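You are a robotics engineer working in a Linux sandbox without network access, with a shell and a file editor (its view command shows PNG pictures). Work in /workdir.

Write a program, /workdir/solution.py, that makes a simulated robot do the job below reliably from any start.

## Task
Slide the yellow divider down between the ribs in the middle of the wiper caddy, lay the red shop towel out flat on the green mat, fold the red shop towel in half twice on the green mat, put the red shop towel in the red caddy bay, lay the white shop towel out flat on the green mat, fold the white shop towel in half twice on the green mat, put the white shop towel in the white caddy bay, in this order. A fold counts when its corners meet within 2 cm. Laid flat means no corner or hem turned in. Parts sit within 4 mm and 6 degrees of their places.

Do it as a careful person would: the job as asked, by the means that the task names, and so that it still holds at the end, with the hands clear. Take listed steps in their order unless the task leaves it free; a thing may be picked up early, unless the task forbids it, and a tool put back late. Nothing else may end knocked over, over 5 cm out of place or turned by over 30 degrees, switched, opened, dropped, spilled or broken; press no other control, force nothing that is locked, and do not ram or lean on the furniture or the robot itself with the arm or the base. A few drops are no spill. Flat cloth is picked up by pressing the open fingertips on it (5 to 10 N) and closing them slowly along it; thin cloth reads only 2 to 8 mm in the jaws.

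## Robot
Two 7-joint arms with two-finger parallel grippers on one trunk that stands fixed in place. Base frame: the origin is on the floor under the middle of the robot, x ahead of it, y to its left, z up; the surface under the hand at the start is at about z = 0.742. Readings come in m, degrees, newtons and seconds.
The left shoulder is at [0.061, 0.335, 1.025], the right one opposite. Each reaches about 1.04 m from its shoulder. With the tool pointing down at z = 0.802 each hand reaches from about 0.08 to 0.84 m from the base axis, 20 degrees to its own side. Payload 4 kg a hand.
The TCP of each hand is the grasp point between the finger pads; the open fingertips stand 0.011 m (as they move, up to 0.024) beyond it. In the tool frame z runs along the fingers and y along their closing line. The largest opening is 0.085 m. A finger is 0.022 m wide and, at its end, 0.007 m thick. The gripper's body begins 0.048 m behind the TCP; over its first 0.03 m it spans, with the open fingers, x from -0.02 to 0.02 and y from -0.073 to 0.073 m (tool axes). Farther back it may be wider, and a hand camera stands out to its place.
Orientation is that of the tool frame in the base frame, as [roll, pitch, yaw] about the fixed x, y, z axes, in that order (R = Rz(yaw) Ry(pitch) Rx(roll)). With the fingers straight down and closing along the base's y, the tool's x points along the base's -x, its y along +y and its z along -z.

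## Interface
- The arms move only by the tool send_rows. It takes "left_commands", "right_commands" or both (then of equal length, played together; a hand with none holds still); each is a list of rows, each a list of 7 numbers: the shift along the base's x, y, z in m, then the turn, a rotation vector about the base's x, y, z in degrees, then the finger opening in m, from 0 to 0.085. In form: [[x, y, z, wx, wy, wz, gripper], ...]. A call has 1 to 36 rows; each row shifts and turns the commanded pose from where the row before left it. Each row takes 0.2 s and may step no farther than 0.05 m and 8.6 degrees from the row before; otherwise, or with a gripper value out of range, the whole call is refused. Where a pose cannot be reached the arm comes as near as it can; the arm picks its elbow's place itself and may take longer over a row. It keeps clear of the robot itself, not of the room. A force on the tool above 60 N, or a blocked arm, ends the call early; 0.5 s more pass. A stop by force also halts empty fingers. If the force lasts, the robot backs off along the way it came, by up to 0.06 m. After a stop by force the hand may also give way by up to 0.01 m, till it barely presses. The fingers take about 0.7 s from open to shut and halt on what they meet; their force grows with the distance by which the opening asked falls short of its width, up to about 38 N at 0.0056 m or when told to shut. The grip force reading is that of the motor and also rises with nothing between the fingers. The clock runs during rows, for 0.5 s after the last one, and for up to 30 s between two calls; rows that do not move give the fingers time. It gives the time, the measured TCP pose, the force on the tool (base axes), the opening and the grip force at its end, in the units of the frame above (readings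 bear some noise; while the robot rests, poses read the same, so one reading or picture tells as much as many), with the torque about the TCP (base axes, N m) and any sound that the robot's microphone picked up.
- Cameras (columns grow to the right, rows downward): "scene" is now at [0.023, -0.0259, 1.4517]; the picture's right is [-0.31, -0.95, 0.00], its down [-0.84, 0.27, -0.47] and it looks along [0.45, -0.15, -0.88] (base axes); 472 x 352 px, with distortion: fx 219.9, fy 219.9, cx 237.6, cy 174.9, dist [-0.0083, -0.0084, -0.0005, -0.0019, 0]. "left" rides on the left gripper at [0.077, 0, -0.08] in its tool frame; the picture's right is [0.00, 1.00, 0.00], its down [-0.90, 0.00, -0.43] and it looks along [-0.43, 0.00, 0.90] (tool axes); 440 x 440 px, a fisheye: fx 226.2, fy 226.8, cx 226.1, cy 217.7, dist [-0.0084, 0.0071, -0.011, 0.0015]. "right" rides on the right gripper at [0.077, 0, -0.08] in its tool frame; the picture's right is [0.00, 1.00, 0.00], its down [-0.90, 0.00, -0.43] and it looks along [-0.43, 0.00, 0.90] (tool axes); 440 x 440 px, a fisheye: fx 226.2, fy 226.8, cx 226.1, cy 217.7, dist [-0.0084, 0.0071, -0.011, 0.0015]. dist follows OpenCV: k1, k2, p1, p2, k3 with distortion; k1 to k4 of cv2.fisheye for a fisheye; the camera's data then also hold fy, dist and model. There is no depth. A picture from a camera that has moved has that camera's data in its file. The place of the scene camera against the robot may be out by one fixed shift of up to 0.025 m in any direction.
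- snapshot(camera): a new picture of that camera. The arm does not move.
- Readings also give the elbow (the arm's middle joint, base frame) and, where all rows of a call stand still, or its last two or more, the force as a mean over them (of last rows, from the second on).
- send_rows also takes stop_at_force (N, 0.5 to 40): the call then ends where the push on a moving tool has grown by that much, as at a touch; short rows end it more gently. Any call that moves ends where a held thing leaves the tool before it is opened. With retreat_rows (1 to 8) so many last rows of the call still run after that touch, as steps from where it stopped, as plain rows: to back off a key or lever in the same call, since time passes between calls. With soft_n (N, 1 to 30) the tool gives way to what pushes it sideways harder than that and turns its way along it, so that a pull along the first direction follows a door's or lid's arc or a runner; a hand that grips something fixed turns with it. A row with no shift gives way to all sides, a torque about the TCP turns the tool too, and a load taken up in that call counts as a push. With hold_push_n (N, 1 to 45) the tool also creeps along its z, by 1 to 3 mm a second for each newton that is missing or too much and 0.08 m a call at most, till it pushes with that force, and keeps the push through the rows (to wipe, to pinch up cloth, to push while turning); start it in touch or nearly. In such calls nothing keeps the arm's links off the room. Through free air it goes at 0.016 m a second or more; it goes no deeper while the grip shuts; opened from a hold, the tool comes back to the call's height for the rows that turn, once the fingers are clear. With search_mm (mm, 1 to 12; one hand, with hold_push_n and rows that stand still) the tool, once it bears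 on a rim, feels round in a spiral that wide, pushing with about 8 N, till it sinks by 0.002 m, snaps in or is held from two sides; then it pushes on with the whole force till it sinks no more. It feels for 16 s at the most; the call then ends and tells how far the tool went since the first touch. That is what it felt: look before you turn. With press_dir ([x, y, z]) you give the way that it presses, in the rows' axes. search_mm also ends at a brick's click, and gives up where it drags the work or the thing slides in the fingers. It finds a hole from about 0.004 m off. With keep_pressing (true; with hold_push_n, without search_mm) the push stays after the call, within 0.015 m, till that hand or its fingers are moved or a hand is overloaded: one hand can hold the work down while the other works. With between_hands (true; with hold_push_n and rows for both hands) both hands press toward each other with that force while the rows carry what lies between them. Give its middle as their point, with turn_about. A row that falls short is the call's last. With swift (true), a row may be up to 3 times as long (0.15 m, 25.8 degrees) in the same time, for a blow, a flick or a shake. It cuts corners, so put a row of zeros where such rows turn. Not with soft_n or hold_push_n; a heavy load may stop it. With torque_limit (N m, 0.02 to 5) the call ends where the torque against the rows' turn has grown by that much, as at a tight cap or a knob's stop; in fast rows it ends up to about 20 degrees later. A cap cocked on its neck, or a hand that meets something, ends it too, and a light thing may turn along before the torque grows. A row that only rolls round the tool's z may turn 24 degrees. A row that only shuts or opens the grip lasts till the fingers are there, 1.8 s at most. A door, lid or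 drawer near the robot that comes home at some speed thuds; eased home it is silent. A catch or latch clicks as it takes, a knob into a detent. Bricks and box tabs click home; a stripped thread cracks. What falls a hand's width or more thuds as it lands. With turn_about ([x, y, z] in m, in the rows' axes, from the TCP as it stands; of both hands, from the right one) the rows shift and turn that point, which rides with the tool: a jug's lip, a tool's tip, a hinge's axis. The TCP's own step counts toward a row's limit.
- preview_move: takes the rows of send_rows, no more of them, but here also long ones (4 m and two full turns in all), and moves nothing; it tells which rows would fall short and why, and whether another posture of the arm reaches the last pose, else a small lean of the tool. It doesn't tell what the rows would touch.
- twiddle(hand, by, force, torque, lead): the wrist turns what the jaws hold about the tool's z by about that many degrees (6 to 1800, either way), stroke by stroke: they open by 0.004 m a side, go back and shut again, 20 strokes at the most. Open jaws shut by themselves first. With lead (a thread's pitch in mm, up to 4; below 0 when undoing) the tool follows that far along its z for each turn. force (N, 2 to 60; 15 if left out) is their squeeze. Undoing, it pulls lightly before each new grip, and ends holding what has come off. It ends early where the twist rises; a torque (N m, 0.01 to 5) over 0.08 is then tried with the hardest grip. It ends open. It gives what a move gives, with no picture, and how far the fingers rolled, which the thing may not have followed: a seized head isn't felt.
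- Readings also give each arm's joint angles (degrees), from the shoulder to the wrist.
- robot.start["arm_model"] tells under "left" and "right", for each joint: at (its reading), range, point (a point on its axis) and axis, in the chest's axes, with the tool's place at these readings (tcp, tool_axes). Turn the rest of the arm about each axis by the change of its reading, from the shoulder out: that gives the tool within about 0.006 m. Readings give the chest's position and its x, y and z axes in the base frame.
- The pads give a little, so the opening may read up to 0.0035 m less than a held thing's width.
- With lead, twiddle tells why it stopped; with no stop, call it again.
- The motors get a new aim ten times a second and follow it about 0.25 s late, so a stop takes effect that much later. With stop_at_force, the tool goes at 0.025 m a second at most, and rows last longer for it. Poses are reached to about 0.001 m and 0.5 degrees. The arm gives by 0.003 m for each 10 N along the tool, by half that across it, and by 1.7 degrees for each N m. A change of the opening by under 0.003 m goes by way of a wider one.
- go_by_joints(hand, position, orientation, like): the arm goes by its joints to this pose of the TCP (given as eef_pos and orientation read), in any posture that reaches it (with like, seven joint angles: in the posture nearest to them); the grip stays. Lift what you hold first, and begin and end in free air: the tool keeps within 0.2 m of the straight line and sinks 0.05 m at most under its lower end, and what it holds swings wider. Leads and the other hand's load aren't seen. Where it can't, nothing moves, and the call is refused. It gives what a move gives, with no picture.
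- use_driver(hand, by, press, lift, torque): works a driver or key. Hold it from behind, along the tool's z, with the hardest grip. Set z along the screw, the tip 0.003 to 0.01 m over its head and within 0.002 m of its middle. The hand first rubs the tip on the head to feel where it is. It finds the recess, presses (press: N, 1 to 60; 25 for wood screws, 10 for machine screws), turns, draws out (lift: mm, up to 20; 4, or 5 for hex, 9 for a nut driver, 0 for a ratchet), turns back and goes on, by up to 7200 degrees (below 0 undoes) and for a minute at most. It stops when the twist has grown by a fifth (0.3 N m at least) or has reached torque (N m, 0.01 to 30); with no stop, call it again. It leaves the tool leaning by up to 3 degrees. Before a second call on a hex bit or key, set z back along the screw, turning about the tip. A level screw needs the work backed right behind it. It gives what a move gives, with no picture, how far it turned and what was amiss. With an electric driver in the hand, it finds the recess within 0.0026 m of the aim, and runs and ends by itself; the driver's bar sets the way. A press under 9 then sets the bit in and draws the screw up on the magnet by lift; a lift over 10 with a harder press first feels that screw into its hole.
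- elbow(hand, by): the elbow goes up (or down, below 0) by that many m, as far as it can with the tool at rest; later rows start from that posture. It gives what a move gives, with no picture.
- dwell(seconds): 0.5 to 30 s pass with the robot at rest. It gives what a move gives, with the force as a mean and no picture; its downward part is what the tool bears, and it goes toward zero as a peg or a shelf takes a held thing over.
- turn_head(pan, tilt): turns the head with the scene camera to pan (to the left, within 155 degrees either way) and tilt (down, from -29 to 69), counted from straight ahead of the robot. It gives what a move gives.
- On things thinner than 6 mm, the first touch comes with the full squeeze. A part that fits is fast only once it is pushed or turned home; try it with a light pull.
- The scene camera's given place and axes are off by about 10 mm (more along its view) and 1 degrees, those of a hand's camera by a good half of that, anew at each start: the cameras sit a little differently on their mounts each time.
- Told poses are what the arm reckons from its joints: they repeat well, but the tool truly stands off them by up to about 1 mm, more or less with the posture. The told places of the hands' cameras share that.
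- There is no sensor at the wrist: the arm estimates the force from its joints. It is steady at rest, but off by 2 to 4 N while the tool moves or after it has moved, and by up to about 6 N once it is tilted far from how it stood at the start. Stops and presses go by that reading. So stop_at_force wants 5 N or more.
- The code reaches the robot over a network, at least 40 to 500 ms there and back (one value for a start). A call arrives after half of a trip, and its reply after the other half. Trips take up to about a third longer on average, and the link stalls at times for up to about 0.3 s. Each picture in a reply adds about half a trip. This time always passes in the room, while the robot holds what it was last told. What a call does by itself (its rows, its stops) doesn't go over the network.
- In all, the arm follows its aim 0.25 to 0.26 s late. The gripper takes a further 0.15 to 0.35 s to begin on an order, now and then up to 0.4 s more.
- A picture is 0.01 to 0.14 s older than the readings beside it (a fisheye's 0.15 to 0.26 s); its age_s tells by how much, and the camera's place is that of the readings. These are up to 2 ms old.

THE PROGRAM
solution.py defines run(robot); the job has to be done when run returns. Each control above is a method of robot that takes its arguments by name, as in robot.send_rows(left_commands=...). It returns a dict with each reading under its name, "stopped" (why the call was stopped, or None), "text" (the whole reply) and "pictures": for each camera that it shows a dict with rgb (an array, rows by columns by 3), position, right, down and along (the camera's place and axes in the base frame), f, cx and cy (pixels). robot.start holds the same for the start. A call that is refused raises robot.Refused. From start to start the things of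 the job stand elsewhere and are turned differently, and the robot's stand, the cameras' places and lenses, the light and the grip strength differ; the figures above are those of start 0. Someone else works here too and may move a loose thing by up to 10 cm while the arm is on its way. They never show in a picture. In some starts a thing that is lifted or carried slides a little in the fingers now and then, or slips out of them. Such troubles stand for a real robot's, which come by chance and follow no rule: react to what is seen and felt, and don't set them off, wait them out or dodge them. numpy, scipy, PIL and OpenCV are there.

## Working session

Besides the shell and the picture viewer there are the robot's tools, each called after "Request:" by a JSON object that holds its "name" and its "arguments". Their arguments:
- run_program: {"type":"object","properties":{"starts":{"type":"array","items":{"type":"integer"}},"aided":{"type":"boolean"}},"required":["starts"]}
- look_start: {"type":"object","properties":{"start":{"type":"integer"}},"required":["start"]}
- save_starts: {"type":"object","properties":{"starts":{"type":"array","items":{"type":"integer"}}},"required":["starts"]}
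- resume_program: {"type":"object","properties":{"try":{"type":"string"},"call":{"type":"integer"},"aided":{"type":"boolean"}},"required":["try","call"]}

Start 0 reads:
t: 0.0
left_eef_pos: [0.4483, 0.1056, 1.0644]
left_orientation: [179.9, 0.0, -179.9]
left_wrist_force: [0.0, 0.0, 0.0]
left_wrist_torque: [0.0, 0.0, 0.0]
left_finger_gap: 0.0851
left_grasp_force: 0.1
left_joint angles: [14.2, 20.9, -23.5, 79.1, 8.4, 81.7, 142.5]
left_elbow: [0.205, 0.3001, 1.4192]
right_eef_pos: [0.4746, -0.2647, 1.0755]
right_orientation: [180.0, 0.0, 180.0]
right_wrist_force: [0.0, 0.0, 0.0]
right_wrist_torque: [0.0, 0.0, 0.0]
right_finger_gap: 0.0851
right_grasp_force: 0.2
right_joint angles: [-35.3, 31.5, -75.0, 82.0, 30.4, 89.1, 142.2]
right_elbow: [0.2299, -0.462, 1.387]
chest position: [0.0, 0.0, 1.0248]
chest axes: [[1.0, 0.0004, 0.0], [-0.0004, 1.0, 0.0], [0.0, 0.0, 1.0]]
head pan, tilt: [-18.2, 62.0]
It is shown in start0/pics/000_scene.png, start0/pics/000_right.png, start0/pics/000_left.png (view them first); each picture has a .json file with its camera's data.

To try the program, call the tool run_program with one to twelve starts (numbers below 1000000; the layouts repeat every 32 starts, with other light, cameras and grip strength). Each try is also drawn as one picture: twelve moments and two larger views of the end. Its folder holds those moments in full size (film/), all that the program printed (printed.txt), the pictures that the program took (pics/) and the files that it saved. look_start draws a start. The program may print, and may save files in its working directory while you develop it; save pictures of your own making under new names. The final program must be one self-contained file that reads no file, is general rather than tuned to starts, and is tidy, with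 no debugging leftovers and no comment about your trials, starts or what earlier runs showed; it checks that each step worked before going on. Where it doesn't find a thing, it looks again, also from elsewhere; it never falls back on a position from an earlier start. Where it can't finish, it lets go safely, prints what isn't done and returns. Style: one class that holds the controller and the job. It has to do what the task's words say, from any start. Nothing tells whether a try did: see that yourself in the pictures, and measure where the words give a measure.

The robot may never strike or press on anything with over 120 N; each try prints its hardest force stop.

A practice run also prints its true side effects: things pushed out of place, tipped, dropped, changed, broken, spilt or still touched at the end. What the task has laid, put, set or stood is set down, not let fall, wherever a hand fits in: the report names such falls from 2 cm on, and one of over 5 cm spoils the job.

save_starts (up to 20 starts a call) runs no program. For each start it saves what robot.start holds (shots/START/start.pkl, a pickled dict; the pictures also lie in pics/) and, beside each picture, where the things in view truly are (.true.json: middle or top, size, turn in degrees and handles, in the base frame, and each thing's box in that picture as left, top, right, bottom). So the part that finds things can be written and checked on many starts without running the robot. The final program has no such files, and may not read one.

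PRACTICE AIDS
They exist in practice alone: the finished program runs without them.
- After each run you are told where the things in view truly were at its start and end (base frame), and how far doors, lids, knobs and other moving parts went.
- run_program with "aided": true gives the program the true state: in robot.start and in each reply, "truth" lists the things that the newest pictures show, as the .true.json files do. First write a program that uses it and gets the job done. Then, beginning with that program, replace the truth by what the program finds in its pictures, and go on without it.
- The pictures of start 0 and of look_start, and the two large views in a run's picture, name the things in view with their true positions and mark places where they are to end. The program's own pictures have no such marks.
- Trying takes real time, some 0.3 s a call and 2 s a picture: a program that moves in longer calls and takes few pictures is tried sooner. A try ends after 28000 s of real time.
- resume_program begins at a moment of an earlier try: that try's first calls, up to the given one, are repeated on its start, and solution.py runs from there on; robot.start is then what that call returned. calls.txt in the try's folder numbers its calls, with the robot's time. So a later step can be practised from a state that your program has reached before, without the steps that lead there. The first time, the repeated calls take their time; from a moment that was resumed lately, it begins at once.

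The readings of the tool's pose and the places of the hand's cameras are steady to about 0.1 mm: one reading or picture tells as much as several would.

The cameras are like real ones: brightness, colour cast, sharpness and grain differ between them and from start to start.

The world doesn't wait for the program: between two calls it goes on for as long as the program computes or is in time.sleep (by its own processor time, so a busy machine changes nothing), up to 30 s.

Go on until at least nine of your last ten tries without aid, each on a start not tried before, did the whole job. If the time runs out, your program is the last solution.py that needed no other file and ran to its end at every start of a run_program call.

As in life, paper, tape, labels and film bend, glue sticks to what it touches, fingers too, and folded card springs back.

```bash
cd /workdir; ls -laR . | head -50; cat start0/pics/*.json; nproc; free -g; python3 -c "import cv2, scipy, numpy; print(cv2.__version__, scipy.__version__, numpy.__version__)"; python3 --version; pip list 2>/dev/null
```

```text
.:
total 16
drwxr-xr-x  4 agent agent 4096 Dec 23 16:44 .
drwxr-xr-x 22 root  root  4096 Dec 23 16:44 ..
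drwxr-xr-x  2 agent agent 4096 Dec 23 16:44 pics
drwxr-xr-x  3 agent agent 4096 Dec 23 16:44 start0

./pics:
total 8
drwxr-xr-x 2 agent agent 4096 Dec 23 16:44 .
drwxr-xr-x 4 agent agent 4096 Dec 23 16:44 ..

./start0:
total 12
drwxr-xr-x 3 agent agent 4096 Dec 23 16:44 .
drwxr-xr-x 4 agent agent 4096 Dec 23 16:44 ..
drwxr-xr-x 2 agent agent 4096 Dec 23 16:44 pics

./start0/pics:
total 796
drwxr-xr-x 2 agent agent   4096 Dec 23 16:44 .
drwxr-xr-x 3 agent agent   4096 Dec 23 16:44 ..
-rw-r--r-- 1 agent agent    271 Jan  1  1970 000_left.json
-rw-r--r-- 1 agent agent 293145 Jan  1  1970 000_left.png
-rw-r--r-- 1 agent agent    273 Jan  1  1970 000_right.json
-rw-r--r-- 1 agent agent 264186 Jan  1  1970 000_right.png
-rw-r--r-- 1 agent agent    279 Jan  1  1970 000_scene.json
-rw-r--r-- 1 agent agent 231557 Jan  1  1970 000_scene.png
{"position": [0.3703, 0.1046, 1.1448], "right": [-0.0007, 1.0, 0.0019], "down": [0.9017, -0.0002, 0.4324], "along": [0.4324, 0.002, -0.9017], "f": 226.2, "cx": 226.1, "cy": 217.7, "fy": 226.8, "dist": [-0.0084, 0.0071, -0.011, 0.0015], "model": "fisheye", "age_s": 0.195}{"position": [0.3974, -0.2645, 1.1554], "right": [-0.0002, 1.0, 0.0006], "down": [0.9016, -0.0001, 0.4327], "along": [0.4327, 0.0006, -0.9016], "f": 226.2, "cx": 226.1, "cy": 217.7, "fy": 226.8, "dist": [-0.0084, 0.0071, -0.011, 0.0015], "model": "fisheye", "age_s": 0.217}{"position": [0.023, -0.0259, 1.4517], "right": [-0.3112, -0.9503, 0.0], "down": [-0.8392, 0.2748, -0.4692], "along": [0.4459, -0.146, -0.8831], "f": 219.9, "cx": 237.6, "cy": 174.9, "fy": 219.9, "dist": [-0.0083, -0.0084, -0.0005, -0.0019, 0], "model": "radial", "age_s": 0.039}2
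               total        used        free      shared  buff/cache   available
Mem:               3           0           3           0           0           3
Swap:              0           0           0
4.12.0 1.16.1 2.3.5
Python 3.13.15
```

View /workdir/start0/pics/000_scene.png

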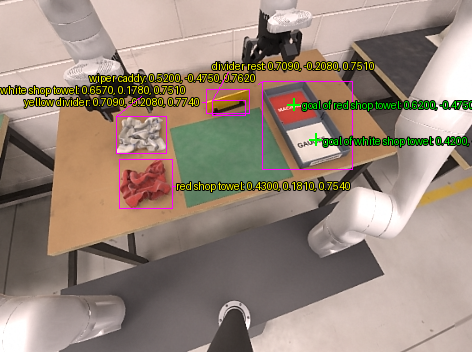

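View /workdir/start0/pics/000_left.png

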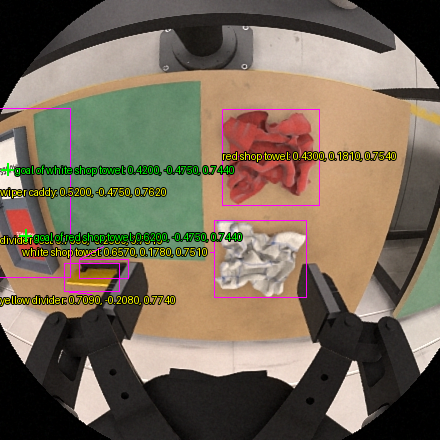

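View /workdir/start0/pics/000_right.png

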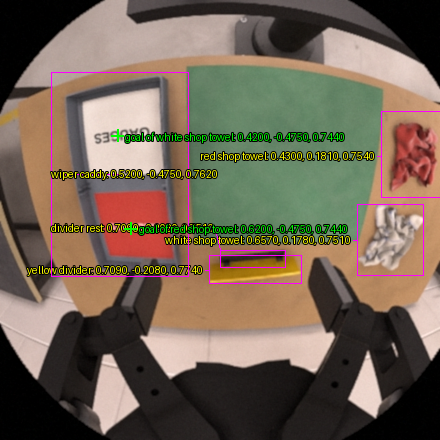

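Request:
{"name": "save_starts", "arguments": {"starts": [0,1,2,3,4,5,6,7,8,9,10,11,12,13,14,15,16,17,18,19]}}

```text
shots/0: start.pkl, pics/000_scene.true.json, pics/000_right.true.json, pics/000_left.true.json
shots/1: start.pkl, pics/000_scene.true.json, pics/000_right.true.json, pics/000_left.true.json
shots/2: start.pkl, pics/000_scene.true.json, pics/000_right.true.json, pics/000_left.true.json
shots/3: start.pkl, pics/000_scene.true.json, pics/000_right.true.json, pics/000_left.true.json
shots/4: start.pkl, pics/000_scene.true.json, pics/000_right.true.json, pics/000_left.true.json
shots/5: start.pkl, pics/000_scene.true.json, pics/000_right.true.json, pics/000_left.true.json
shots/6: start.pkl, pics/000_scene.true.json, pics/000_right.true.json, pics/000_left.true.json
shots/7: start.pkl, pics/000_scene.true.json, pics/000_right.true.json, pics/000_left.true.json
shots/8: start.pkl, pics/000_scene.true.json, pics/000_right.true.json, pics/000_left.true.json
shots/9: start.pkl, pics/000_scene.true.json, pics/000_right.true.json, pics/000_left.true.json
shots/10: start.pkl, pics/000_scene.true.json, pics/000_right.true.json, pics/000_left.true.json
shots/11: start.pkl, pics/000_scene.true.json, pics/000_right.true.json, pics/000_left.true.json
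shots/12: start.pkl, pics/000_scene.true.json, pics/000_right.true.json, pics/000_left.true.json
shots/13: start.pkl, pics/000_scene.true.json, pics/000_right.true.json, pics/000_left.true.json
shots/14: start.pkl, pics/000_scene.true.json, pics/000_right.true.json, pics/000_left.true.json
shots/15: start.pkl, pics/000_scene.true.json, pics/000_right.true.json, pics/000_left.true.json
shots/16: start.pkl, pics/000_scene.true.json, pics/000_right.true.json, pics/000_left.true.json
shots/17: start.pkl, pics/000_scene.true.json, pics/000_right.true.json, pics/000_left.true.json
shots/18: start.pkl, pics/000_scene.true.json, pics/000_right.true.json, pics/000_left.true.json
shots/19: start.pkl, pics/000_scene.true.json, pics/000_right.true.json, pics/000_left.true.json
```

Request:
{"name": "look_start", "arguments": {"start": 1}}

```text
t: 0.0
left_eef_pos: [0.4152, 0.1977, 1.0816]
left_orientation: [180.0, 0.0, -179.9]
left_wrist_force: [0.0, 0.0, 0.0]
left_wrist_torque: [0.0, 0.0, 0.0]
left_finger_gap: 0.0851
left_grasp_force: 0.1
left_joint angles: [-2.6, 11.2, -28.2, 88.8, 5.3, 81.3, 154.0]
left_elbow: [0.139, 0.34, 1.4381]
right_eef_pos: [0.5025, -0.2066, 1.0548]
right_orientation: [179.9, 0.0, -179.9]
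right_wrist_force: [0.0, 0.0, 0.0]
right_wrist_torque: [0.0, 0.0, 0.0]
right_finger_gap: 0.0851
right_grasp_force: 0.1
right_joint angles: [-15.1, 28.6, -50.7, 77.8, 21.8, 83.6, 145.6]
right_elbow: [0.248, -0.3889, 1.397]
chest position: [-0.0002, -0.0001, 1.0247]
chest axes: [[1.0, 0.0004, 0.0], [-0.0004, 1.0, 0.0], [0.0, 0.0, 1.0]]
head pan, tilt: [-8.6, 55.8]
pictures: runs/002_start1/pics/000_scene.png, runs/002_start1/pics/000_right.png, runs/002_start1/pics/000_left.png
```

Request:
{"name": "save_starts", "arguments": {"starts": [20,21,22,23,24,25,26,27,28,29,30,31]}}

```text
shots/20: start.pkl, pics/000_scene.true.json, pics/000_right.true.json, pics/000_left.true.json
shots/21: start.pkl, pics/000_scene.true.json, pics/000_right.true.json, pics/000_left.true.json
shots/22: start.pkl, pics/000_scene.true.json, pics/000_right.true.json, pics/000_left.true.json
shots/23: start.pkl, pics/000_scene.true.json, pics/000_right.true.json, pics/000_left.true.json
shots/24: start.pkl, pics/000_scene.true.json, pics/000_right.true.json, pics/000_left.true.json
shots/25: start.pkl, pics/000_scene.true.json, pics/000_right.true.json, pics/000_left.true.json
shots/26: start.pkl, pics/000_scene.true.json, pics/000_right.true.json, pics/000_left.true.json
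shots/27: start.pkl, pics/000_scene.true.json, pics/000_right.true.json, pics/000_left.true.json
shots/28: start.pkl, pics/000_scene.true.json, pics/000_right.true.json, pics/000_left.true.json
shots/29: start.pkl, pics/000_scene.true.json, pics/000_right.true.json, pics/000_left.true.json
shots/30: start.pkl, pics/000_scene.true.json, pics/000_right.true.json, pics/000_left.true.json
shots/31: start.pkl, pics/000_scene.true.json, pics/000_right.true.json, pics/000_left.true.json
```

```bash
cd /workdir; ls -R shots/0; for f in shots/0/pics/*.true.json; do echo $f; cat $f; echo; done; python3 -c "
import pickle
d=pickle.load(open('shots/0/start.pkl','rb'))
for k,v in d.items():
    if k=='pictures':
        for c,p in v.items():
            print(c,{a:(b if a!='rgb' else b.shape) for a,b in p.items()})
    else: print(k,repr(v))
"
```

```text
shots/0:
pics
start.pkl

shots/0/pics:
000_left.json
000_left.png
000_left.true.json
000_right.json
000_right.png
000_right.true.json
000_scene.json
000_scene.png
000_scene.true.json
shots/0/pics/000_left.true.json
{"time_s": 0.0, "things": [{"name": "yellow divider", "centre": [0.709, -0.208, 0.774], "size": [0.194, 0.006, 0.06], "yaw": -84.0, "tilt": 0, "foot_top_z": [0.744, 0.804], "box": [64, 263, 119, 291]}, {"name": "red shop towel", "centre": [0.43, 0.181, 0.754], "corners": [[0.352, 0.239, 0.746], [0.383, 0.097, 0.749], [0.532, 0.128, 0.741], [0.481, 0.27, 0.741]], "top_z": 0.783, "own_corners": [[0.352, 0.239, 0.746], [0.381, 0.156, 0.766], [0.532, 0.128, 0.741], [0.481, 0.27, 0.741]], "lies_open": 0.28, "box": [222, 109, 319, 205]}, {"name": "green mat", "top": [0.483, -0.14, 0.742], "size": [0.396, 0.36], "yaw": -90.0}, {"name": "red caddy bay", "top": [0.62, -0.475, 0.744], "size": [0.192, 0.188], "yaw": -90.0}, {"name":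 "white shop towel", "centre": [0.657, 0.178, 0.751], "corners": [[0.567, 0.087, 0.741], [0.718, 0.078, 0.741], [0.767, 0.245, 0.741], [0.593, 0.271, 0.753]], "top_z": 0.773, "own_corners": [[0.567, 0.087, 0.741], [0.718, 0.078, 0.741], [0.767, 0.245, 0.741], [0.629, 0.257, 0.759]], "lies_open": 0.33, "box": [214, 220, 306, 297]}, {"name": "white caddy bay", "top": [0.42, -0.475, 0.744], "size": [0.192, 0.188], "yaw": -90.0}, {"name": "wiper caddy", "centre": [0.52, -0.475, 0.762], "size": [0.204, 0.4, 0.045], "yaw": -90.0, "tilt": 0, "foot_top_z": [0.74, 0.785], "box": [-24, 108, 70, 277]}, {"name": "divider rest", "centre": [0.709, -0.208, 0.751], "size": [0.15, 0.04, 0.022], "yaw": -84.0, "tilt": 0, "foot_top_z": [0.74, 0.762], "box": [79, 259, 128, 278]}]}
shots/0/pics/000_right.true.json
{"time_s": 0.0, "things": [{"name": "yellow divider", "centre": [0.709, -0.208, 0.774], "size": [0.194, 0.006, 0.06], "yaw": -84.0, "tilt": 0, "foot_top_z": [0.744, 0.804], "box": [209, 255, 301, 283]}, {"name": "red shop towel", "centre": [0.43, 0.181, 0.754], "corners": [[0.352, 0.239, 0.746], [0.383, 0.097, 0.749], [0.532, 0.128, 0.741], [0.481, 0.27, 0.741]], "top_z": 0.783, "own_corners": [[0.352, 0.239, 0.746], [0.381, 0.156, 0.766], [0.532, 0.128, 0.741], [0.481, 0.27, 0.741]], "lies_open": 0.28, "box": [381, 111, 445, 197]}, {"name": "green mat", "top": [0.483, -0.14, 0.742], "size": [0.396, 0.36], "yaw": -90.0}, {"name": "red caddy bay", "top": [0.62, -0.475, 0.744], "size": [0.192, 0.188], "yaw": -90.0}, {"name": "white shop towel", "centre": [0.657, 0.178, 0.751], "corners": [[0.567, 0.087, 0.741], [0.718, 0.078, 0.741], [0.767, 0.245, 0.741], [0.593, 0.271, 0.753]], "top_z": 0.773, "own_corners": [[0.567, 0.087, 0.741], [0.718, 0.078, 0.741], [0.767, 0.245, 0.741], [0.629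, 0.257, 0.759]], "lies_open": 0.33, "box": [357, 204, 423, 275]}, {"name": "white caddy bay", "top": [0.42, -0.475, 0.744], "size": [0.192, 0.188], "yaw": -90.0}, {"name": "wiper caddy", "centre": [0.52, -0.475, 0.762], "size": [0.204, 0.4, 0.045], "yaw": -90.0, "tilt": 0, "foot_top_z": [0.74, 0.785], "box": [51, 72, 188, 276]}, {"name": "divider rest", "centre": [0.709, -0.208, 0.751], "size": [0.15, 0.04, 0.022], "yaw": -84.0, "tilt": 0, "foot_top_z": [0.74, 0.762], "box": [220, 250, 285, 267]}]}
shots/0/pics/000_scene.true.json
{"time_s": 0.0, "things": [{"name": "yellow divider", "centre": [0.709, -0.208, 0.774], "size": [0.194, 0.006, 0.06], "yaw": -84.0, "tilt": 0, "foot_top_z": [0.744, 0.804], "box": [206, 89, 249, 113]}, {"name": "red shop towel", "centre": [0.43, 0.181, 0.754], "corners": [[0.352, 0.239, 0.746], [0.383, 0.097, 0.749], [0.532, 0.128, 0.741], [0.481, 0.27, 0.741]], "top_z": 0.783, "own_corners": [[0.352, 0.239, 0.746], [0.381, 0.156, 0.766], [0.532, 0.128, 0.741], [0.481, 0.27, 0.741]], "lies_open": 0.28, "box": [119, 159, 172, 208]}, {"name": "green mat", "top": [0.483, -0.14, 0.742], "size": [0.396, 0.36], "yaw": -90.0}, {"name": "red caddy bay", "top": [0.62, -0.475, 0.744], "size": [0.192, 0.188], "yaw": -90.0}, {"name": "white shop towel", "centre": [0.657, 0.178, 0.751], "corners": [[0.567, 0.087, 0.741], [0.718, 0.078, 0.741], [0.767, 0.245, 0.741], [0.593, 0.271, 0.753]], "top_z": 0.773, "own_corners": [[0.567, 0.087, 0.741], [0.718, 0.078, 0.741], [0.767, 0.245, 0.741], [0.629, 0.257, 0.759]], "lies_open": 0.33, "box": [116, 116, 166, 153]}, {"name": "white caddy bay", "top": [0.42, -0.475, 0.744], "size": [0.192, 0.188], "yaw": -90.0}, {"name": "wiper caddy", "centre": [0.52, -0.475, 0.762], "size": [0.204, 0.4, 0.045], "yaw": -90.0, "tilt":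 0, "foot_top_z": [0.74, 0.785], "box": [262, 81, 352, 169]}, {"name": "divider rest", "centre": [0.709, -0.208, 0.751], "size": [0.15, 0.04, 0.022], "yaw": -84.0, "tilt": 0, "foot_top_z": [0.74, 0.762], "box": [212, 100, 245, 115]}]}
stopped None
text 't: 0.0\nleft_eef_pos: [0.4483, 0.1056, 1.0644]\nleft_orientation: [179.9, 0.0, -179.9]\nleft_wrist_force: [0.0, 0.0, 0.0]\nleft_wrist_torque: [0.0, 0.0, 0.0]\nleft_finger_gap: 0.0851\nleft_grasp_force: 0.1\nleft_joint angles: [14.2, 20.9, -23.5, 79.1, 8.4, 81.7, 142.5]\nleft_elbow: [0.205, 0.3001, 1.4192]\nright_eef_pos: [0.4746, -0.2647, 1.0755]\nright_orientation: [180.0, 0.0, 180.0]\nright_wrist_force: [0.0, 0.0, 0.0]\nright_wrist_torque: [0.0, 0.0, 0.0]\nright_finger_gap: 0.0851\nright_grasp_force: 0.2\nright_joint angles: [-35.3, 31.5, -75.0, 82.0, 30.4, 89.1, 142.2]\nright_elbow: [0.2299, -0.462, 1.387]\nchest position: [0.0, 0.0, 1.0248]\nchest axes: [[1.0, 0.0004, 0.0], [-0.0004, 1.0, 0.0], [0.0, 0.0, 1.0]]\nhead pan, tilt: [-18.2, 62.0]'
t 0.0
left_eef_pos [0.4483, 0.1056, 1.0644]
left_orientation [179.9, 0.0, -179.9]
left_wrist_force [0.0, 0.0, 0.0]
left_wrist_torque [0.0, 0.0, 0.0]
left_finger_gap 0.0851
left_grasp_force 0.1
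left_joint angles [14.2, 20.9, -23.5, 79.1, 8.4, 81.7, 142.5]
left_elbow [0.205, 0.3001, 1.4192]
right_eef_pos [0.4746, -0.2647, 1.0755]
right_orientation [180.0, 0.0, 180.0]
right_wrist_force [0.0, 0.0, 0.0]
right_wrist_torque [0.0, 0.0, 0.0]
right_finger_gap 0.0851
right_grasp_force 0.2
right_joint angles [-35.3, 31.5, -75.0, 82.0, 30.4, 89.1, 142.2]
right_elbow [0.2299, -0.462, 1.387]
chest position [0.0, 0.0, 1.0248]
chest axes [[1.0, 0.0004, 0.0], [-0.0004, 1.0, 0.0], [0.0, 0.0, 1.0]]
head pan, tilt [-18.2, 62.0]
scene {'position': array([ 0.023 , -0.0259,  1.4517]), 'right': array([-0.3112, -0.9503,  0.    ]), 'down': array([-0.8392,  0.2748, -0.4692]), 'along': array([ 0.4459, -0.146 , -0.8831]), 'f': 219.9, 'cx': 237.6, 'cy': 174.9, 'fy': 219.9, 'dist': array([-0.0083, -0.0084, -0.0005, -0.0019,  0.    ]), 'model': 'radial', 'age_s': 0.039, 'rgb': (352, 472, 3)}
right {'position': array([ 0.3974, -0.2645,  1.1554]), 'right': array([-2.e-04,  1.e+00,  6.e-04]), 'down': array([ 9.016e-01, -1.000e-04,  4.327e-01]), 'along': array([ 4.327e-01,  6.000e-04, -9.016e-01]), 'f': 226.2, 'cx': 226.1, 'cy': 217.7, 'fy': 226.8, 'dist': array([-0.0084,  0.0071, -0.011 ,  0.0015]), 'model': 'fisheye', 'age_s': 0.217, 'rgb': (440, 440, 3)}
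left {'position': array([0.3703, 0.1046, 1.1448]), 'right': array([-7.0e-04,  1.0e+00,  1.9e-03]), 'down': array([ 9.017e-01, -2.000e-04,  4.324e-01]), 'along': array([ 0.4324,  0.002 , -0.9017]), 'f': 226.2, 'cx': 226.1, 'cy': 217.7, 'fy': 226.8, 'dist': array([-0.0084,  0.0071, -0.011 ,  0.0015]), 'model': 'fisheye', 'age_s': 0.195, 'rgb': (440, 440, 3)}
arm_model {'left': {'at': [14.17, 20.95, -23.47, 79.1, 8.35, 81.67, 142.47], 'range': [[-175.0, 175.0], [-126.0, 126.0], [-175.0, 175.0], [2.0, 145.0], [-175.0, 175.0], [-117.0, 117.0], [-175.0, 175.0]], 'point': [[0.06, 0.33, -0.1284], [0.0613, 0.3352, 0.0], [0.1358, 0.323, 0.1965], [0.205, 0.2995, 0.3939], [0.365, 0.169, 0.3645], [0.4481, 0.1051, 0.3491], [0.448, 0.1052, 0.1816]], 'axis': [[0.0, 0.0, -1.0], [0.2447, 0.9696, 0.0], [0.3466, -0.0875, 0.9339], [0.5852, 0.7983, -0.1424], [0.7854, -0.6017, -0.1454], [0.6083, 0.7937, 0.0014], [0.0005, 0.0013, -1.0]], 'slides': [False, False, False, False, False, False, False], 'tcp': [0.4481, 0.1054, 0.0396], 'tool_axes': [[-1.0, -0.0012, -0.0005], [-0.0012, 1.0, 0.0013], [0.0005, 0.0013, -1.0]]}, 'right': {'at': [-35.28, 31.53, -75.01, 82.02, 30.36, 89.08, 142.22], 'range': [[-175.0, 175.0], [-126.0, 126.0], [-175.0, 175.0], [2.0, 145.0], [-175.0, 175.0], [-117.0, 117.0], [-175.0, 175.0]], 'point': [[0.06, -0.33, -0.1284], [0.0569, -0.3344, 0.0], [0.143, -0.4031, 0.1793], [0.2295, -0.4623, 0.3618], [0.3909, -0.3302, 0.3618], [0.4744, -0.2652, 0.3602], [0.4744, -0.265, 0.1927]], 'axis': [[0.0, 0.0, 1.0], [0.5776, 0.8163, 0.0], [-0.4269, 0.3021, -0.8523], [-0.5227, 0.6867, 0.5052], [-0.7901, -0.6128, 0.0156], [-0.6129, 0.7902, -0.0001], [-0.0005, -0.0002, 1.0]], 'slides': [False, False, False, False, False, False, False], 'tcp': [0.4745, -0.265, 0.0507], 'tool_axes': [[-1.0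, -0.0004, -0.0005], [-0.0004, 1.0, 0.0002], [0.0005, 0.0002, -1.0]]}}
```

```bash
cd /workdir; cat > show_truth.py <<'E'
import json,pickle,glob
for s in range(32):
    T={}
    for c in ['scene','left','right']:
        for t in json.load(open(f'shots/{s}/pics/000_{c}.true.json'))['things']: T[t['name']]=t
    d=pickle.load(open(f'shots/{s}/start.pkl','rb'))
    def g(n):
        t=T.get(n)
        if not t: return None
        return (t.get('centre') or t.get('top'), t.get('yaw'))
    print(s,'mat',g('green mat'),T['green mat']['size'],'caddy',g('wiper caddy'),T['wiper caddy']['size'],'div',g('yellow divider'),T['yellow divider']['size'])
    print('    red',g('red shop towel')[0],T['red shop towel']['lies_open'],T['red shop towel']['top_z'],'white',g('white shop towel')[0],T['white shop towel']['lies_open'],T['white shop towel']['top_z'],'rbay',g('red caddy bay'),T['red caddy bay']['size'],'wbay',g('white caddy bay')[0], [k for k in T if k not in ('green mat','wiper caddy','yellow divider','red shop towel','white shop towel','red caddy bay','white caddy bay','divider rest')], d['head pan, tilt'])
E
python3 show_truth.py
python3 -c "
from PIL import Image
for k in range(2):
    W=Image.new('RGB',(472*4,352*4))
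    for i in range(16):
        W.paste(Image.open(f'shots/{i+16*k}/pics/000_scene.png').resize((472,352)),(472*(i%4),352*(i//4)))
    W.save(f'pics/all_scene{k}.png')
"
```

```text
0 mat ([0.483, -0.14, 0.742], -90.0) [0.396, 0.36] caddy ([0.52, -0.475, 0.762], -90.0) [0.204, 0.4, 0.045] div ([0.709, -0.208, 0.774], -84.0) [0.194, 0.006, 0.06]
    red [0.43, 0.181, 0.754] 0.28 0.783 white [0.657, 0.178, 0.751] 0.33 0.773 rbay ([0.62, -0.475, 0.744], -90.0) [0.192, 0.188] wbay [0.42, -0.475, 0.744] [] [-18.2, 62.0]
1 mat ([0.483, -0.09, 0.742], -90.0) [0.396, 0.36] caddy ([0.52, -0.425, 0.762], -90.0) [0.204, 0.4, 0.045] div ([0.764, -0.128, 0.774], -91.0) [0.194, 0.006, 0.06]
    red [0.404, 0.232, 0.754] 0.27 0.783 white [0.653, 0.291, 0.751] 0.33 0.773 rbay ([0.62, -0.425, 0.744], -90.0) [0.192, 0.188] wbay [0.42, -0.425, 0.744] [] [-8.6, 55.8]
2 mat ([0.583, -0.04, 0.742], -90.0) [0.396, 0.36] caddy ([0.62, -0.375, 0.762], -90.0) [0.204, 0.4, 0.045] div ([0.848, -0.038, 0.774], -89.0) [0.194, 0.006, 0.06]
    red [0.525, 0.362, 0.754] 0.27 0.783 white [0.758, 0.326, 0.751] 0.33 0.773 rbay ([0.72, -0.375, 0.744], -90.0) [0.192, 0.188] wbay [0.52, -0.375, 0.744] [] [-1.2, 51.9]
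3 mat ([0.583, -0.04, 0.742], -90.0) [0.396, 0.36] caddy ([0.62, -0.375, 0.762], -90.0) [0.204, 0.4, 0.045] div ([0.84, -0.081, 0.774], -69.0) [0.194, 0.006, 0.06]
    red [0.538, 0.328, 0.754] 0.27 0.783 white [0.779, 0.315, 0.751] 0.33 0.773 rbay ([0.72, -0.375, 0.744], -90.0) [0.192, 0.188] wbay [0.52, -0.375, 0.744] [] [-4.7, 51.6]
4 mat ([0.583, -0.04, 0.742], -90.0) [0.396, 0.36] caddy ([0.62, -0.375, 0.762], -90.0) [0.204, 0.4, 0.045] div ([0.815, 0.009, 0.774], -98.0) [0.194, 0.006, 0.06]
    red [0.533, 0.296, 0.754] 0.27 0.783 white [0.774, 0.31, 0.751] 0.33 0.773 rbay ([0.72, -0.375, 0.744], -90.0) [0.192, 0.188] wbay [0.52, -0.375, 0.744] [] [-4.6, 52.2]
5 mat ([0.533, -0.04, 0.742], -90.0) [0.396, 0.36] caddy ([0.57, -0.375, 0.762], -90.0) [0.204, 0.4, 0.045] div ([0.79, -0.019, 0.774], -86.0) [0.194, 0.006, 0.06]
    red [0.454, 0.328, 0.754] 0.27 0.783 white [0.745, 0.324, 0.751] 0.33 0.773 rbay ([0.67, -0.375, 0.744], -90.0) [0.192, 0.188] wbay [0.47, -0.375, 0.744] [] [2.3, 50.0]Traceback (most recent call last):
  File "/workdir/show_truth.py", line 11, in <module>
    print(s,'mat',g('green mat'),T['green mat']['size'],'caddy',g('wiper caddy'),T['wiper caddy']['size'],'div',g('yellow divider'),T['yellow divider']['size'])
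                                                                                 ~^^^^^^^^^^^^^^^
KeyError: 'wiper caddy'
```

View /workdir/pics/all_scene0.png

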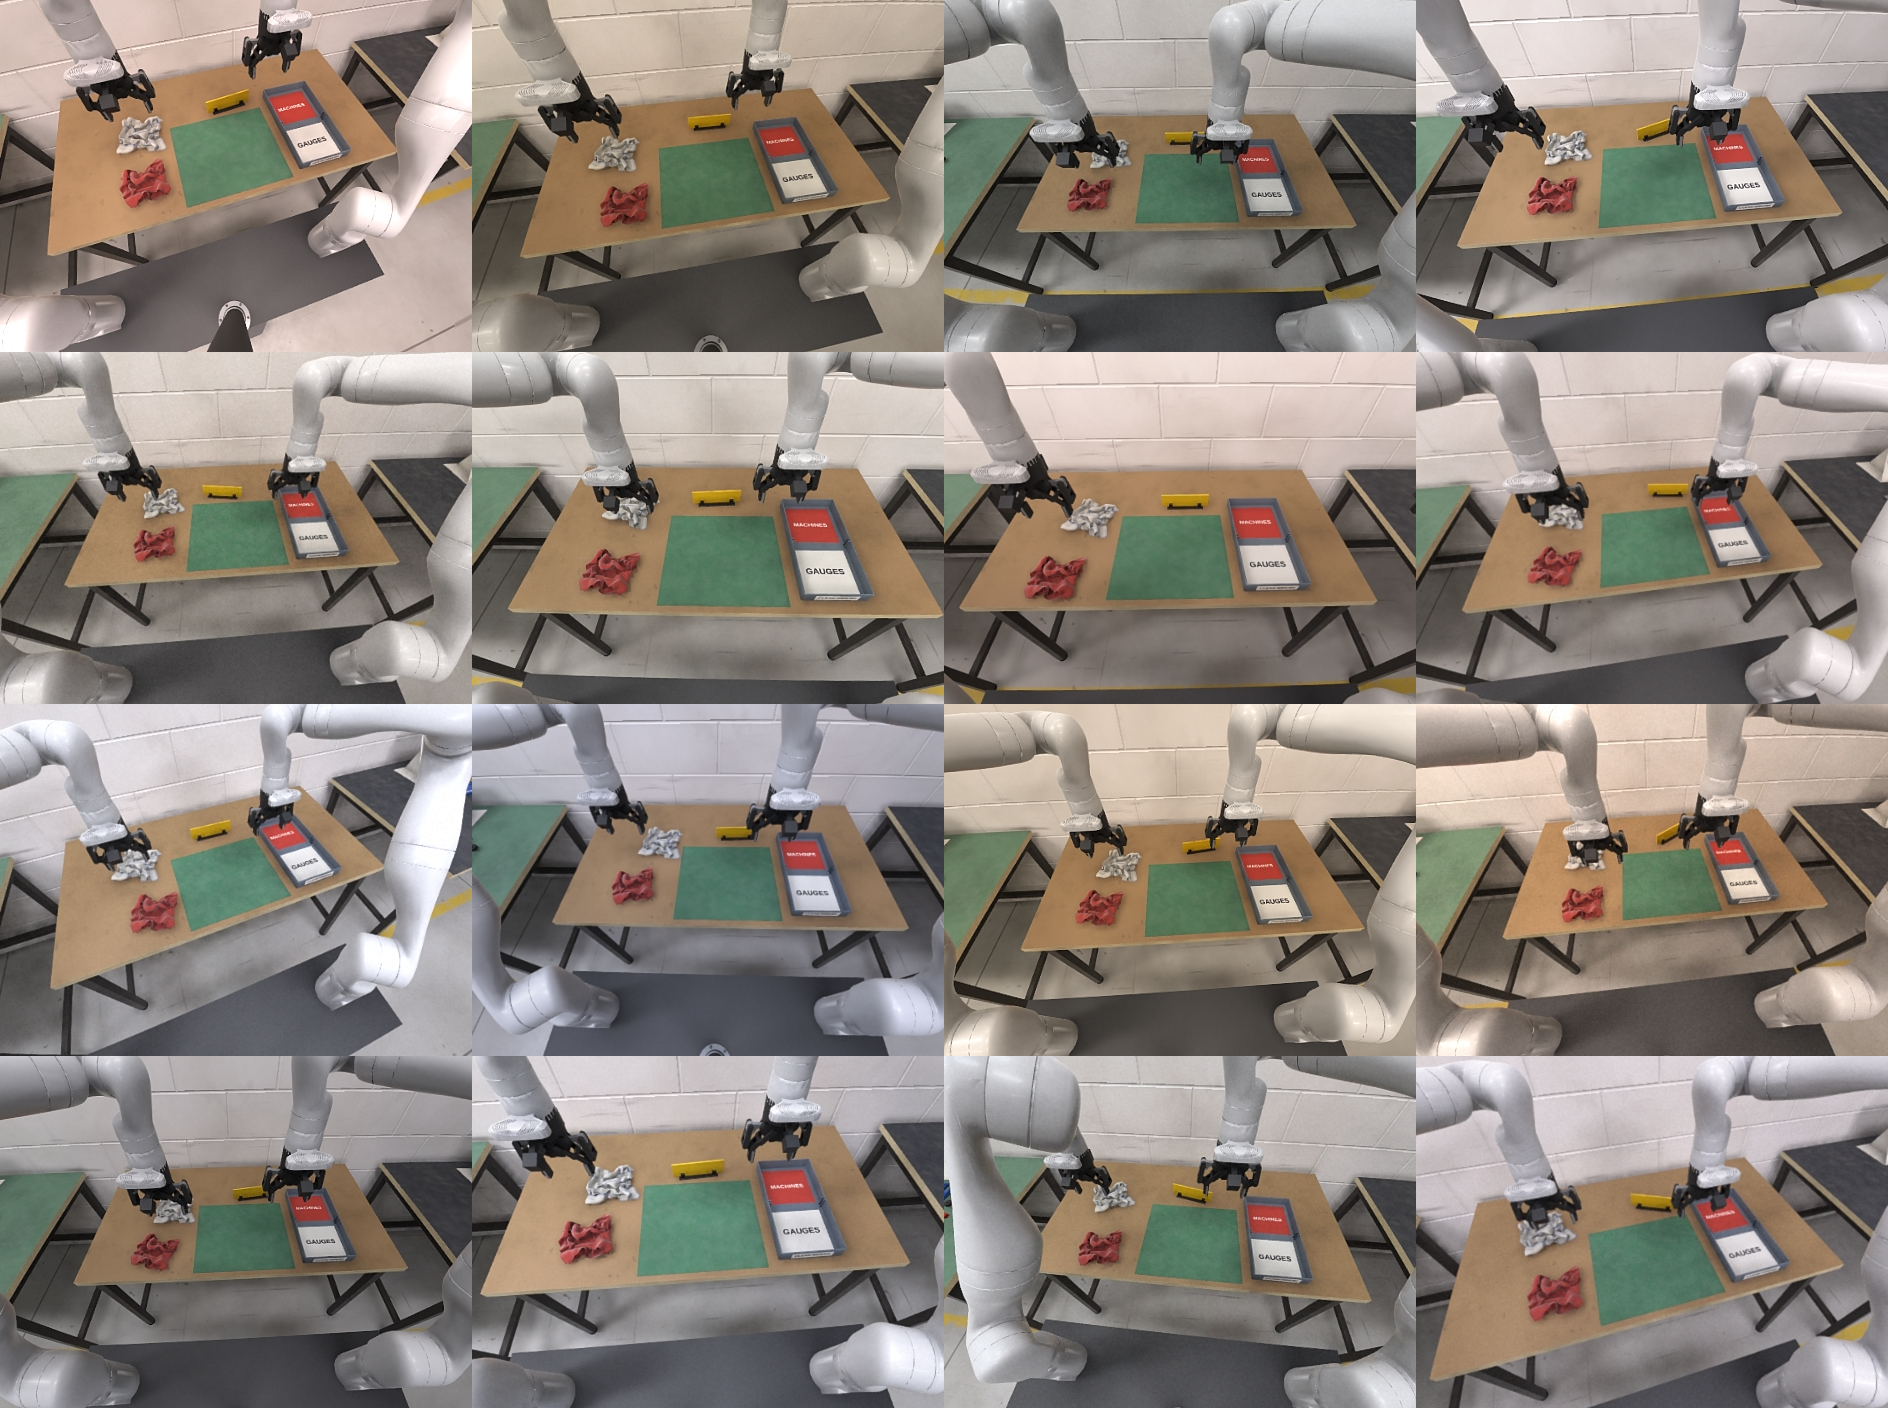

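```bash
cd /workdir; cat > show_truth.py <<'E'
import json,pickle,glob
import numpy as np
for s in range(32):
    T={}
    for c in ['scene','left','right']:
        for t in json.load(open(f'shots/{s}/pics/000_{c}.true.json'))['things']: T[t['name']]=t
    d=pickle.load(open(f'shots/{s}/start.pkl','rb'))
    def g(n):
        t=T.get(n)
        if not t: return (None,None)
        return (t.get('centre') or t.get('top'), t.get('yaw'))
    def yaw(n):
        t=T.get(n)
        if not t: return None
        c=np.array(t['own_corners']); v=c[2]-c[0]
        return round(float(np.degrees(np.arctan2(v[1],v[0]))))
    print(s,'mat',*g('green mat'),'cad',*g('wiper caddy'),'div',*g('yellow divider'),'R',g('red shop towel')[0],yaw('red shop towel'),'W',g('white shop towel')[0],yaw('white shop towel'),'rb',g('red caddy bay')[0],d['pictures']['scene']['f'],d['pictures']['left']['f'])
E
python3 show_truth.py
python3 -c "
from PIL import Image
W=Image.new('RGB',(1600,800))
a=Image.open('shots/0/pics/000_left.png').crop((190,90,410,310)).resize((800,800),Image.BICUBIC)
b=Image.open('shots/0/pics/000_right.png').crop((50,60,330,340)).resize((800,800),Image.BICUBIC)
W.paste(a,(0,0));W.paste(b,(800,0));W.save('pics/z0.png')
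"
```

```text
0 mat [0.483, -0.14, 0.742] -90.0 cad [0.52, -0.475, 0.762] -90.0 div [0.709, -0.208, 0.774] -84.0 R [0.43, 0.181, 0.754] -32 W [0.657, 0.178, 0.751] 38 rb [0.62, -0.475, 0.744] 219.9 226.2
1 mat [0.483, -0.09, 0.742] -90.0 cad [0.52, -0.425, 0.762] -90.0 div [0.764, -0.128, 0.774] -91.0 R [0.404, 0.232, 0.754] -39 W [0.653, 0.291, 0.751] 38 rb [0.62, -0.425, 0.744] 212.9 226.2
2 mat [0.583, -0.04, 0.742] -90.0 cad [0.62, -0.375, 0.762] -90.0 div [0.848, -0.038, 0.774] -89.0 R [0.525, 0.362, 0.754] -36 W [0.758, 0.326, 0.751] 55 rb [0.72, -0.375, 0.744] 204.8 226.2
3 mat [0.583, -0.04, 0.742] -90.0 cad [0.62, -0.375, 0.762] -90.0 div [0.84, -0.081, 0.774] -69.0 R [0.538, 0.328, 0.754] -39 W [0.779, 0.315, 0.751] 56 rb [0.72, -0.375, 0.744] 229.0 226.2
4 mat [0.583, -0.04, 0.742] -90.0 cad [0.62, -0.375, 0.762] -90.0 div [0.815, 0.009, 0.774] -98.0 R [0.533, 0.296, 0.754] -29 W [0.774, 0.31, 0.751] 62 rb [0.72, -0.375, 0.744] 204.4 226.2
5 mat [0.533, -0.04, 0.742] -90.0 cad [0.57, -0.375, 0.762] -90.0 div [0.79, -0.019, 0.774] -86.0 R [0.454, 0.328, 0.754] -45 W [0.745, 0.324, 0.751] 29 rb [0.67, -0.375, 0.744] 242.5 226.2
6 mat [0.582, 0.01, 0.742] -90.0 cad None None div [0.821, -0.046, 0.774] -90.0 R [0.474, 0.388, 0.754] -42 W [0.75, 0.337, 0.751] 32 rb [0.72, -0.325, 0.744] 244.7 226.2
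7 mat [0.583, -0.09, 0.742] -90.0 cad [0.62, -0.425, 0.762] -90.0 div [0.864, -0.214, 0.774] -97.0 R [0.503, 0.275, 0.754] -53 W [0.78, 0.276, 0.751] 37 rb [0.72, -0.425, 0.744] 220.8 226.2
8 mat [0.583, -0.19, 0.742] -90.0 cad [0.62, -0.525, 0.762] -90.0 div [0.854, -0.209, 0.774] -92.0 R [0.518, 0.114, 0.754] -55 W [0.782, 0.15, 0.751] 26 rb [0.72, -0.525, 0.744] 225.0 226.2
9 mat [0.533, -0.04, 0.742] -90.0 cad [0.57, -0.375, 0.762] -90.0 div [0.777, -0.09, 0.774] -87.0 R [0.486, 0.334, 0.754] -25 W [0.725, 0.263, 0.751] 42 rb [0.67, -0.375, 0.744] 215.7 226.2
10 mat [0.533, -0.09, 0.742] -90.0 cad [0.57, -0.425, 0.762] -90.0 div [0.802, -0.153, 0.774] -82.0 R [0.48, 0.298, 0.754] -47 W [0.709, 0.248, 0.751] 37 rb [0.67, -0.425, 0.744] 201.2 226.2
11 mat [0.583, -0.09, 0.742] -90.0 cad None None div [0.867, -0.152, 0.774] -57.0 R [0.486, 0.267, 0.754] -35 W [0.759, 0.287, 0.751] 44 rb [0.72, -0.425, 0.744] 198.0 226.2
12 mat [0.583, -0.04, 0.742] -90.0 cad [0.62, -0.375, 0.762] -90.0 div [0.815, -0.106, 0.774] -83.0 R [0.496, 0.32, 0.754] -55 W [0.733, 0.277, 0.751] 49 rb [0.72, -0.375, 0.744] 207.0 226.2
13 mat [0.533, -0.04, 0.742] -90.0 cad [0.57, -0.375, 0.762] -90.0 div [0.758, -0.046, 0.774] -86.0 R [0.487, 0.326, 0.754] -26 W [0.719, 0.283, 0.751] 55 rb [0.67, -0.375, 0.744] 255.0 226.2
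14 mat [0.533, 0.01, 0.742] -90.0 cad [0.57, -0.325, 0.762] -90.0 div [0.775, 0.025, 0.774] -104.0 R [0.444, 0.368, 0.754] -27 W [0.734, 0.416, 0.751] 72 rb [0.67, -0.325, 0.744] 203.0 226.2
15 mat [0.533, -0.14, 0.742] -90.0 cad [0.57, -0.475, 0.762] -90.0 div [0.788, -0.224, 0.774] -115.0 R [0.486, 0.179, 0.754] -37 W [0.759, 0.221, 0.751] 62 rb [0.67, -0.475, 0.744] 244.0 226.2
16 mat [0.533, -0.04, 0.742] -90.0 cad [0.57, -0.375, 0.762] -90.0 div [0.784, -0.115, 0.774] -108.0 R [0.457, 0.257, 0.754] -50 W [0.73, 0.332, 0.751] 65 rb [0.67, -0.375, 0.744] 253.4 226.2
17 mat [0.483, -0.04, 0.742] -90.0 cad [0.52, -0.375, 0.762] -90.0 div [0.729, -0.026, 0.774] -102.0 R [0.368, 0.276, 0.754] -45 W [0.674, 0.358, 0.751] 54 rb [0.62, -0.375, 0.744] 204.8 226.2
18 mat [0.533, -0.19, 0.742] -90.0 cad [0.57, -0.525, 0.762] -90.0 div [0.799, -0.27, 0.774] -96.0 R [0.477, 0.166, 0.754] -52 W [0.716, 0.172, 0.751] 59 rb [0.67, -0.525, 0.744] 231.8 226.2
19 mat [0.533, -0.04, 0.742] -90.0 cad [0.57, -0.375, 0.762] -90.0 div [0.758, -0.024, 0.774] -97.0 R [0.492, 0.263, 0.754] -40 W [0.719, 0.323, 0.751] 52 rb [0.67, -0.375, 0.744] 233.4 226.2
20 mat [0.583, -0.04, 0.742] -90.0 cad [0.62, -0.375, 0.762] -90.0 div [0.835, -0.032, 0.774] -62.0 R [0.533, 0.251, 0.754] -36 W [0.77, 0.361, 0.751] 53 rb [0.72, -0.375, 0.744] 206.2 226.2
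21 mat [0.583, -0.09, 0.742] -90.0 cad [0.62, -0.425, 0.762] -90.0 div [0.859, -0.176, 0.774] -70.0 R [0.545, 0.285, 0.754] -33 W [0.793, 0.301, 0.751] 47 rb [0.72, -0.425, 0.744] 206.6 226.2
22 mat [0.483, -0.04, 0.742] -90.0 cad [0.52, -0.375, 0.762] -90.0 div [0.761, -0.142, 0.774] -76.0 R [0.42, 0.328, 0.754] -50 W [0.683, 0.33, 0.751] 63 rb [0.62, -0.375, 0.744] 232.1 226.2
23 mat [0.483, -0.19, 0.742] -90.0 cad [0.52, -0.525, 0.762] -90.0 div [0.757, -0.262, 0.774] -88.0 R [0.445, 0.104, 0.754] -42 W [0.675, 0.201, 0.751] 42 rb [0.62, -0.525, 0.744] 201.0 226.2
24 mat [0.583, -0.04, 0.742] -90.0 cad [0.62, -0.375, 0.762] -90.0 div [0.853, -0.141, 0.774] -116.0 R [0.515, 0.265, 0.754] -48 W [0.761, 0.308, 0.751] 57 rb [0.72, -0.375, 0.744] 206.6 226.2
25 mat [0.583, -0.04, 0.742] -90.0 cad [0.62, -0.375, 0.762] -90.0 div [0.827, -0.153, 0.774] -106.0 R [0.494, 0.253, 0.754] -48 W [0.788, 0.328, 0.751] 56 rb [0.72, -0.375, 0.744] 252.0 226.2
26 mat [0.583, -0.04, 0.742] -90.0 cad [0.62, -0.375, 0.762] -90.0 div [0.836, -0.125, 0.774] -118.0 R [0.495, 0.271, 0.754] -55 W [0.8, 0.282, 0.751] 41 rb [0.72, -0.375, 0.744] 216.4 226.2
27 mat [0.483, -0.14, 0.742] -90.0 cad [0.52, -0.475, 0.762] -90.0 div [0.758, -0.175, 0.774] -97.0 R [0.456, 0.253, 0.754] -39 W [0.673, 0.246, 0.751] 47 rb [0.62, -0.475, 0.744] 250.5 226.2
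28 mat [0.583, -0.09, 0.742] -90.0 cad [0.62, -0.425, 0.762] -90.0 div [0.81, -0.13, 0.774] -80.0 R [0.485, 0.259, 0.754] -47 W [0.747, 0.327, 0.751] 29 rb [0.72, -0.425, 0.744] 212.4 226.2
29 mat [0.583, -0.09, 0.742] -90.0 cad [0.62, -0.425, 0.762] -90.0 div [0.865, -0.166, 0.774] -126.0 R [0.486, 0.258, 0.754] -33 W [0.728, 0.225, 0.751] 56 rb [0.72, -0.425, 0.744] 202.6 226.2
30 mat [0.582, 0.01, 0.742] -90.0 cad [0.62, -0.325, 0.762] -90.0 div [0.862, -0.088, 0.774] -101.0 R [0.525, 0.301, 0.754] -45 W [0.767, 0.352, 0.751] 38 rb [0.72, -0.325, 0.744] 205.0 226.2
31 mat [0.533, -0.04, 0.742] -90.0 cad [0.57, -0.375, 0.762] -90.0 div [0.813, -0.097, 0.774] -121.0 R [0.41, 0.283, 0.754] -39 W [0.724, 0.306, 0.751] 44 rb [0.67, -0.375, 0.744] 197.4 226.2
```

View /workdir/pics/z0.png

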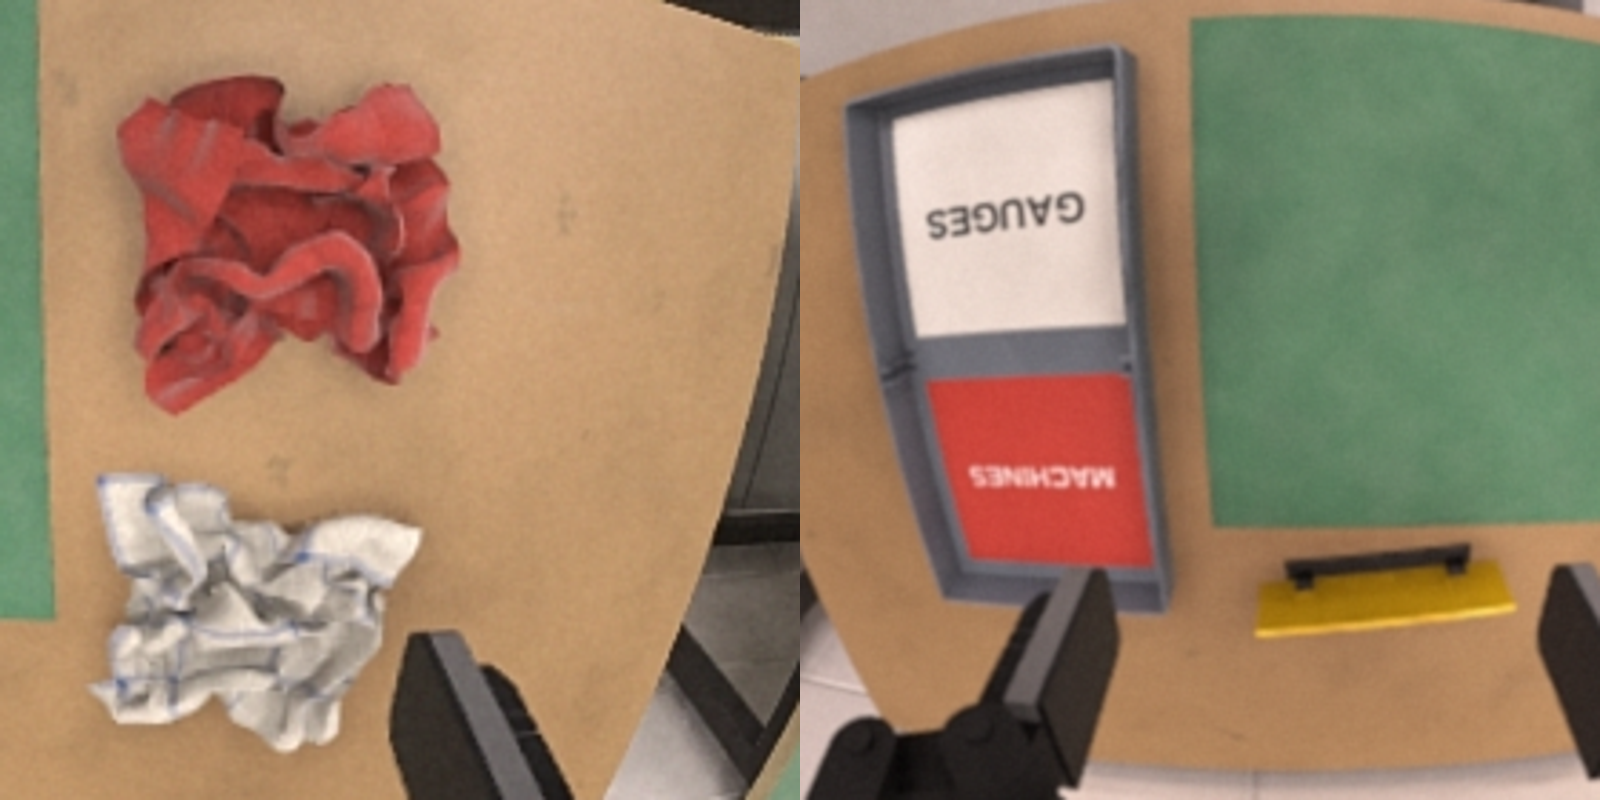

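```bash
cd /workdir; cat > solution.py <<'E'
import time
import numpy as np
from scipy.spatial.transform import Rotation as Rot

def down(yaw=0.0, pitch=0.0):
    return Rot.from_euler('z', yaw, degrees=True) * Rot.from_euler('y', pitch, degrees=True) * Rot.from_euler('xyz', [180, 0, 180], degrees=True)

class J:
    def __init__(s, robot):
        s.r = robot; s.last = robot.start
        s.grip = {'left': 0.085, 'right': 0.085}
    def pose(s, h):
        return np.array(s.last[h + '_eef_pos']), Rot.from_euler('xyz', s.last[h + '_orientation'], degrees=True)
    def move(s, **goals):
        n = 1; d = {}
        for h, (p, R) in goals.items():
            p0, R0 = s.pose(h)
            dp = np.array(p) - p0; dr = (R * R0.inv()).as_rotvec(degrees=True)
            n = max(n, int(np.ceil(np.linalg.norm(dp) / 0.045)), int(np.ceil(np.linalg.norm(dr) / 8)))
            d[h] = dp, dr
        kw = {h + '_commands': [[*map(float, dp / n), *map(float, dr / n), s.grip[h]]] * n for h, (dp, dr) in d.items()}
        t = time.time()
        s.last = s.r.send_rows(**kw)
        print('rows', n, 'real', round(time.time() - t, 1), list(s.last['pictures']), s.last['text'])
    def snap(s, c):
        t = time.time()
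        r = s.r.snapshot(camera=c)
        print('snap real', round(time.time() - t, 1), list(r.keys()), r['text'])
        return r

def run(robot):
    j = J(robot)
    print([k for k in dir(robot) if not k.startswith('_')])
    j.move(right=([0.52, -0.475, 0.90], down()), left=([0.45, 0.18, 0.88], down()))
    j.snap('right'); j.snap('left'); j.snap('scene')
    j.move(right=([0.54, -0.55, 0.83], down()), left=([0.68, 0.18, 0.88], down()))
    j.snap('right'); j.snap('left')
    j.move(right=([0.52, -0.475, 0.84], down(90)), left=([0.68, 0.18, 0.95], down(0, 25)))
    j.snap('right'); j.snap('left')
    j.move(right=([0.709, -0.208, 0.88], down(90)))
    j.snap('right')
E
```

```text
(no output)
```

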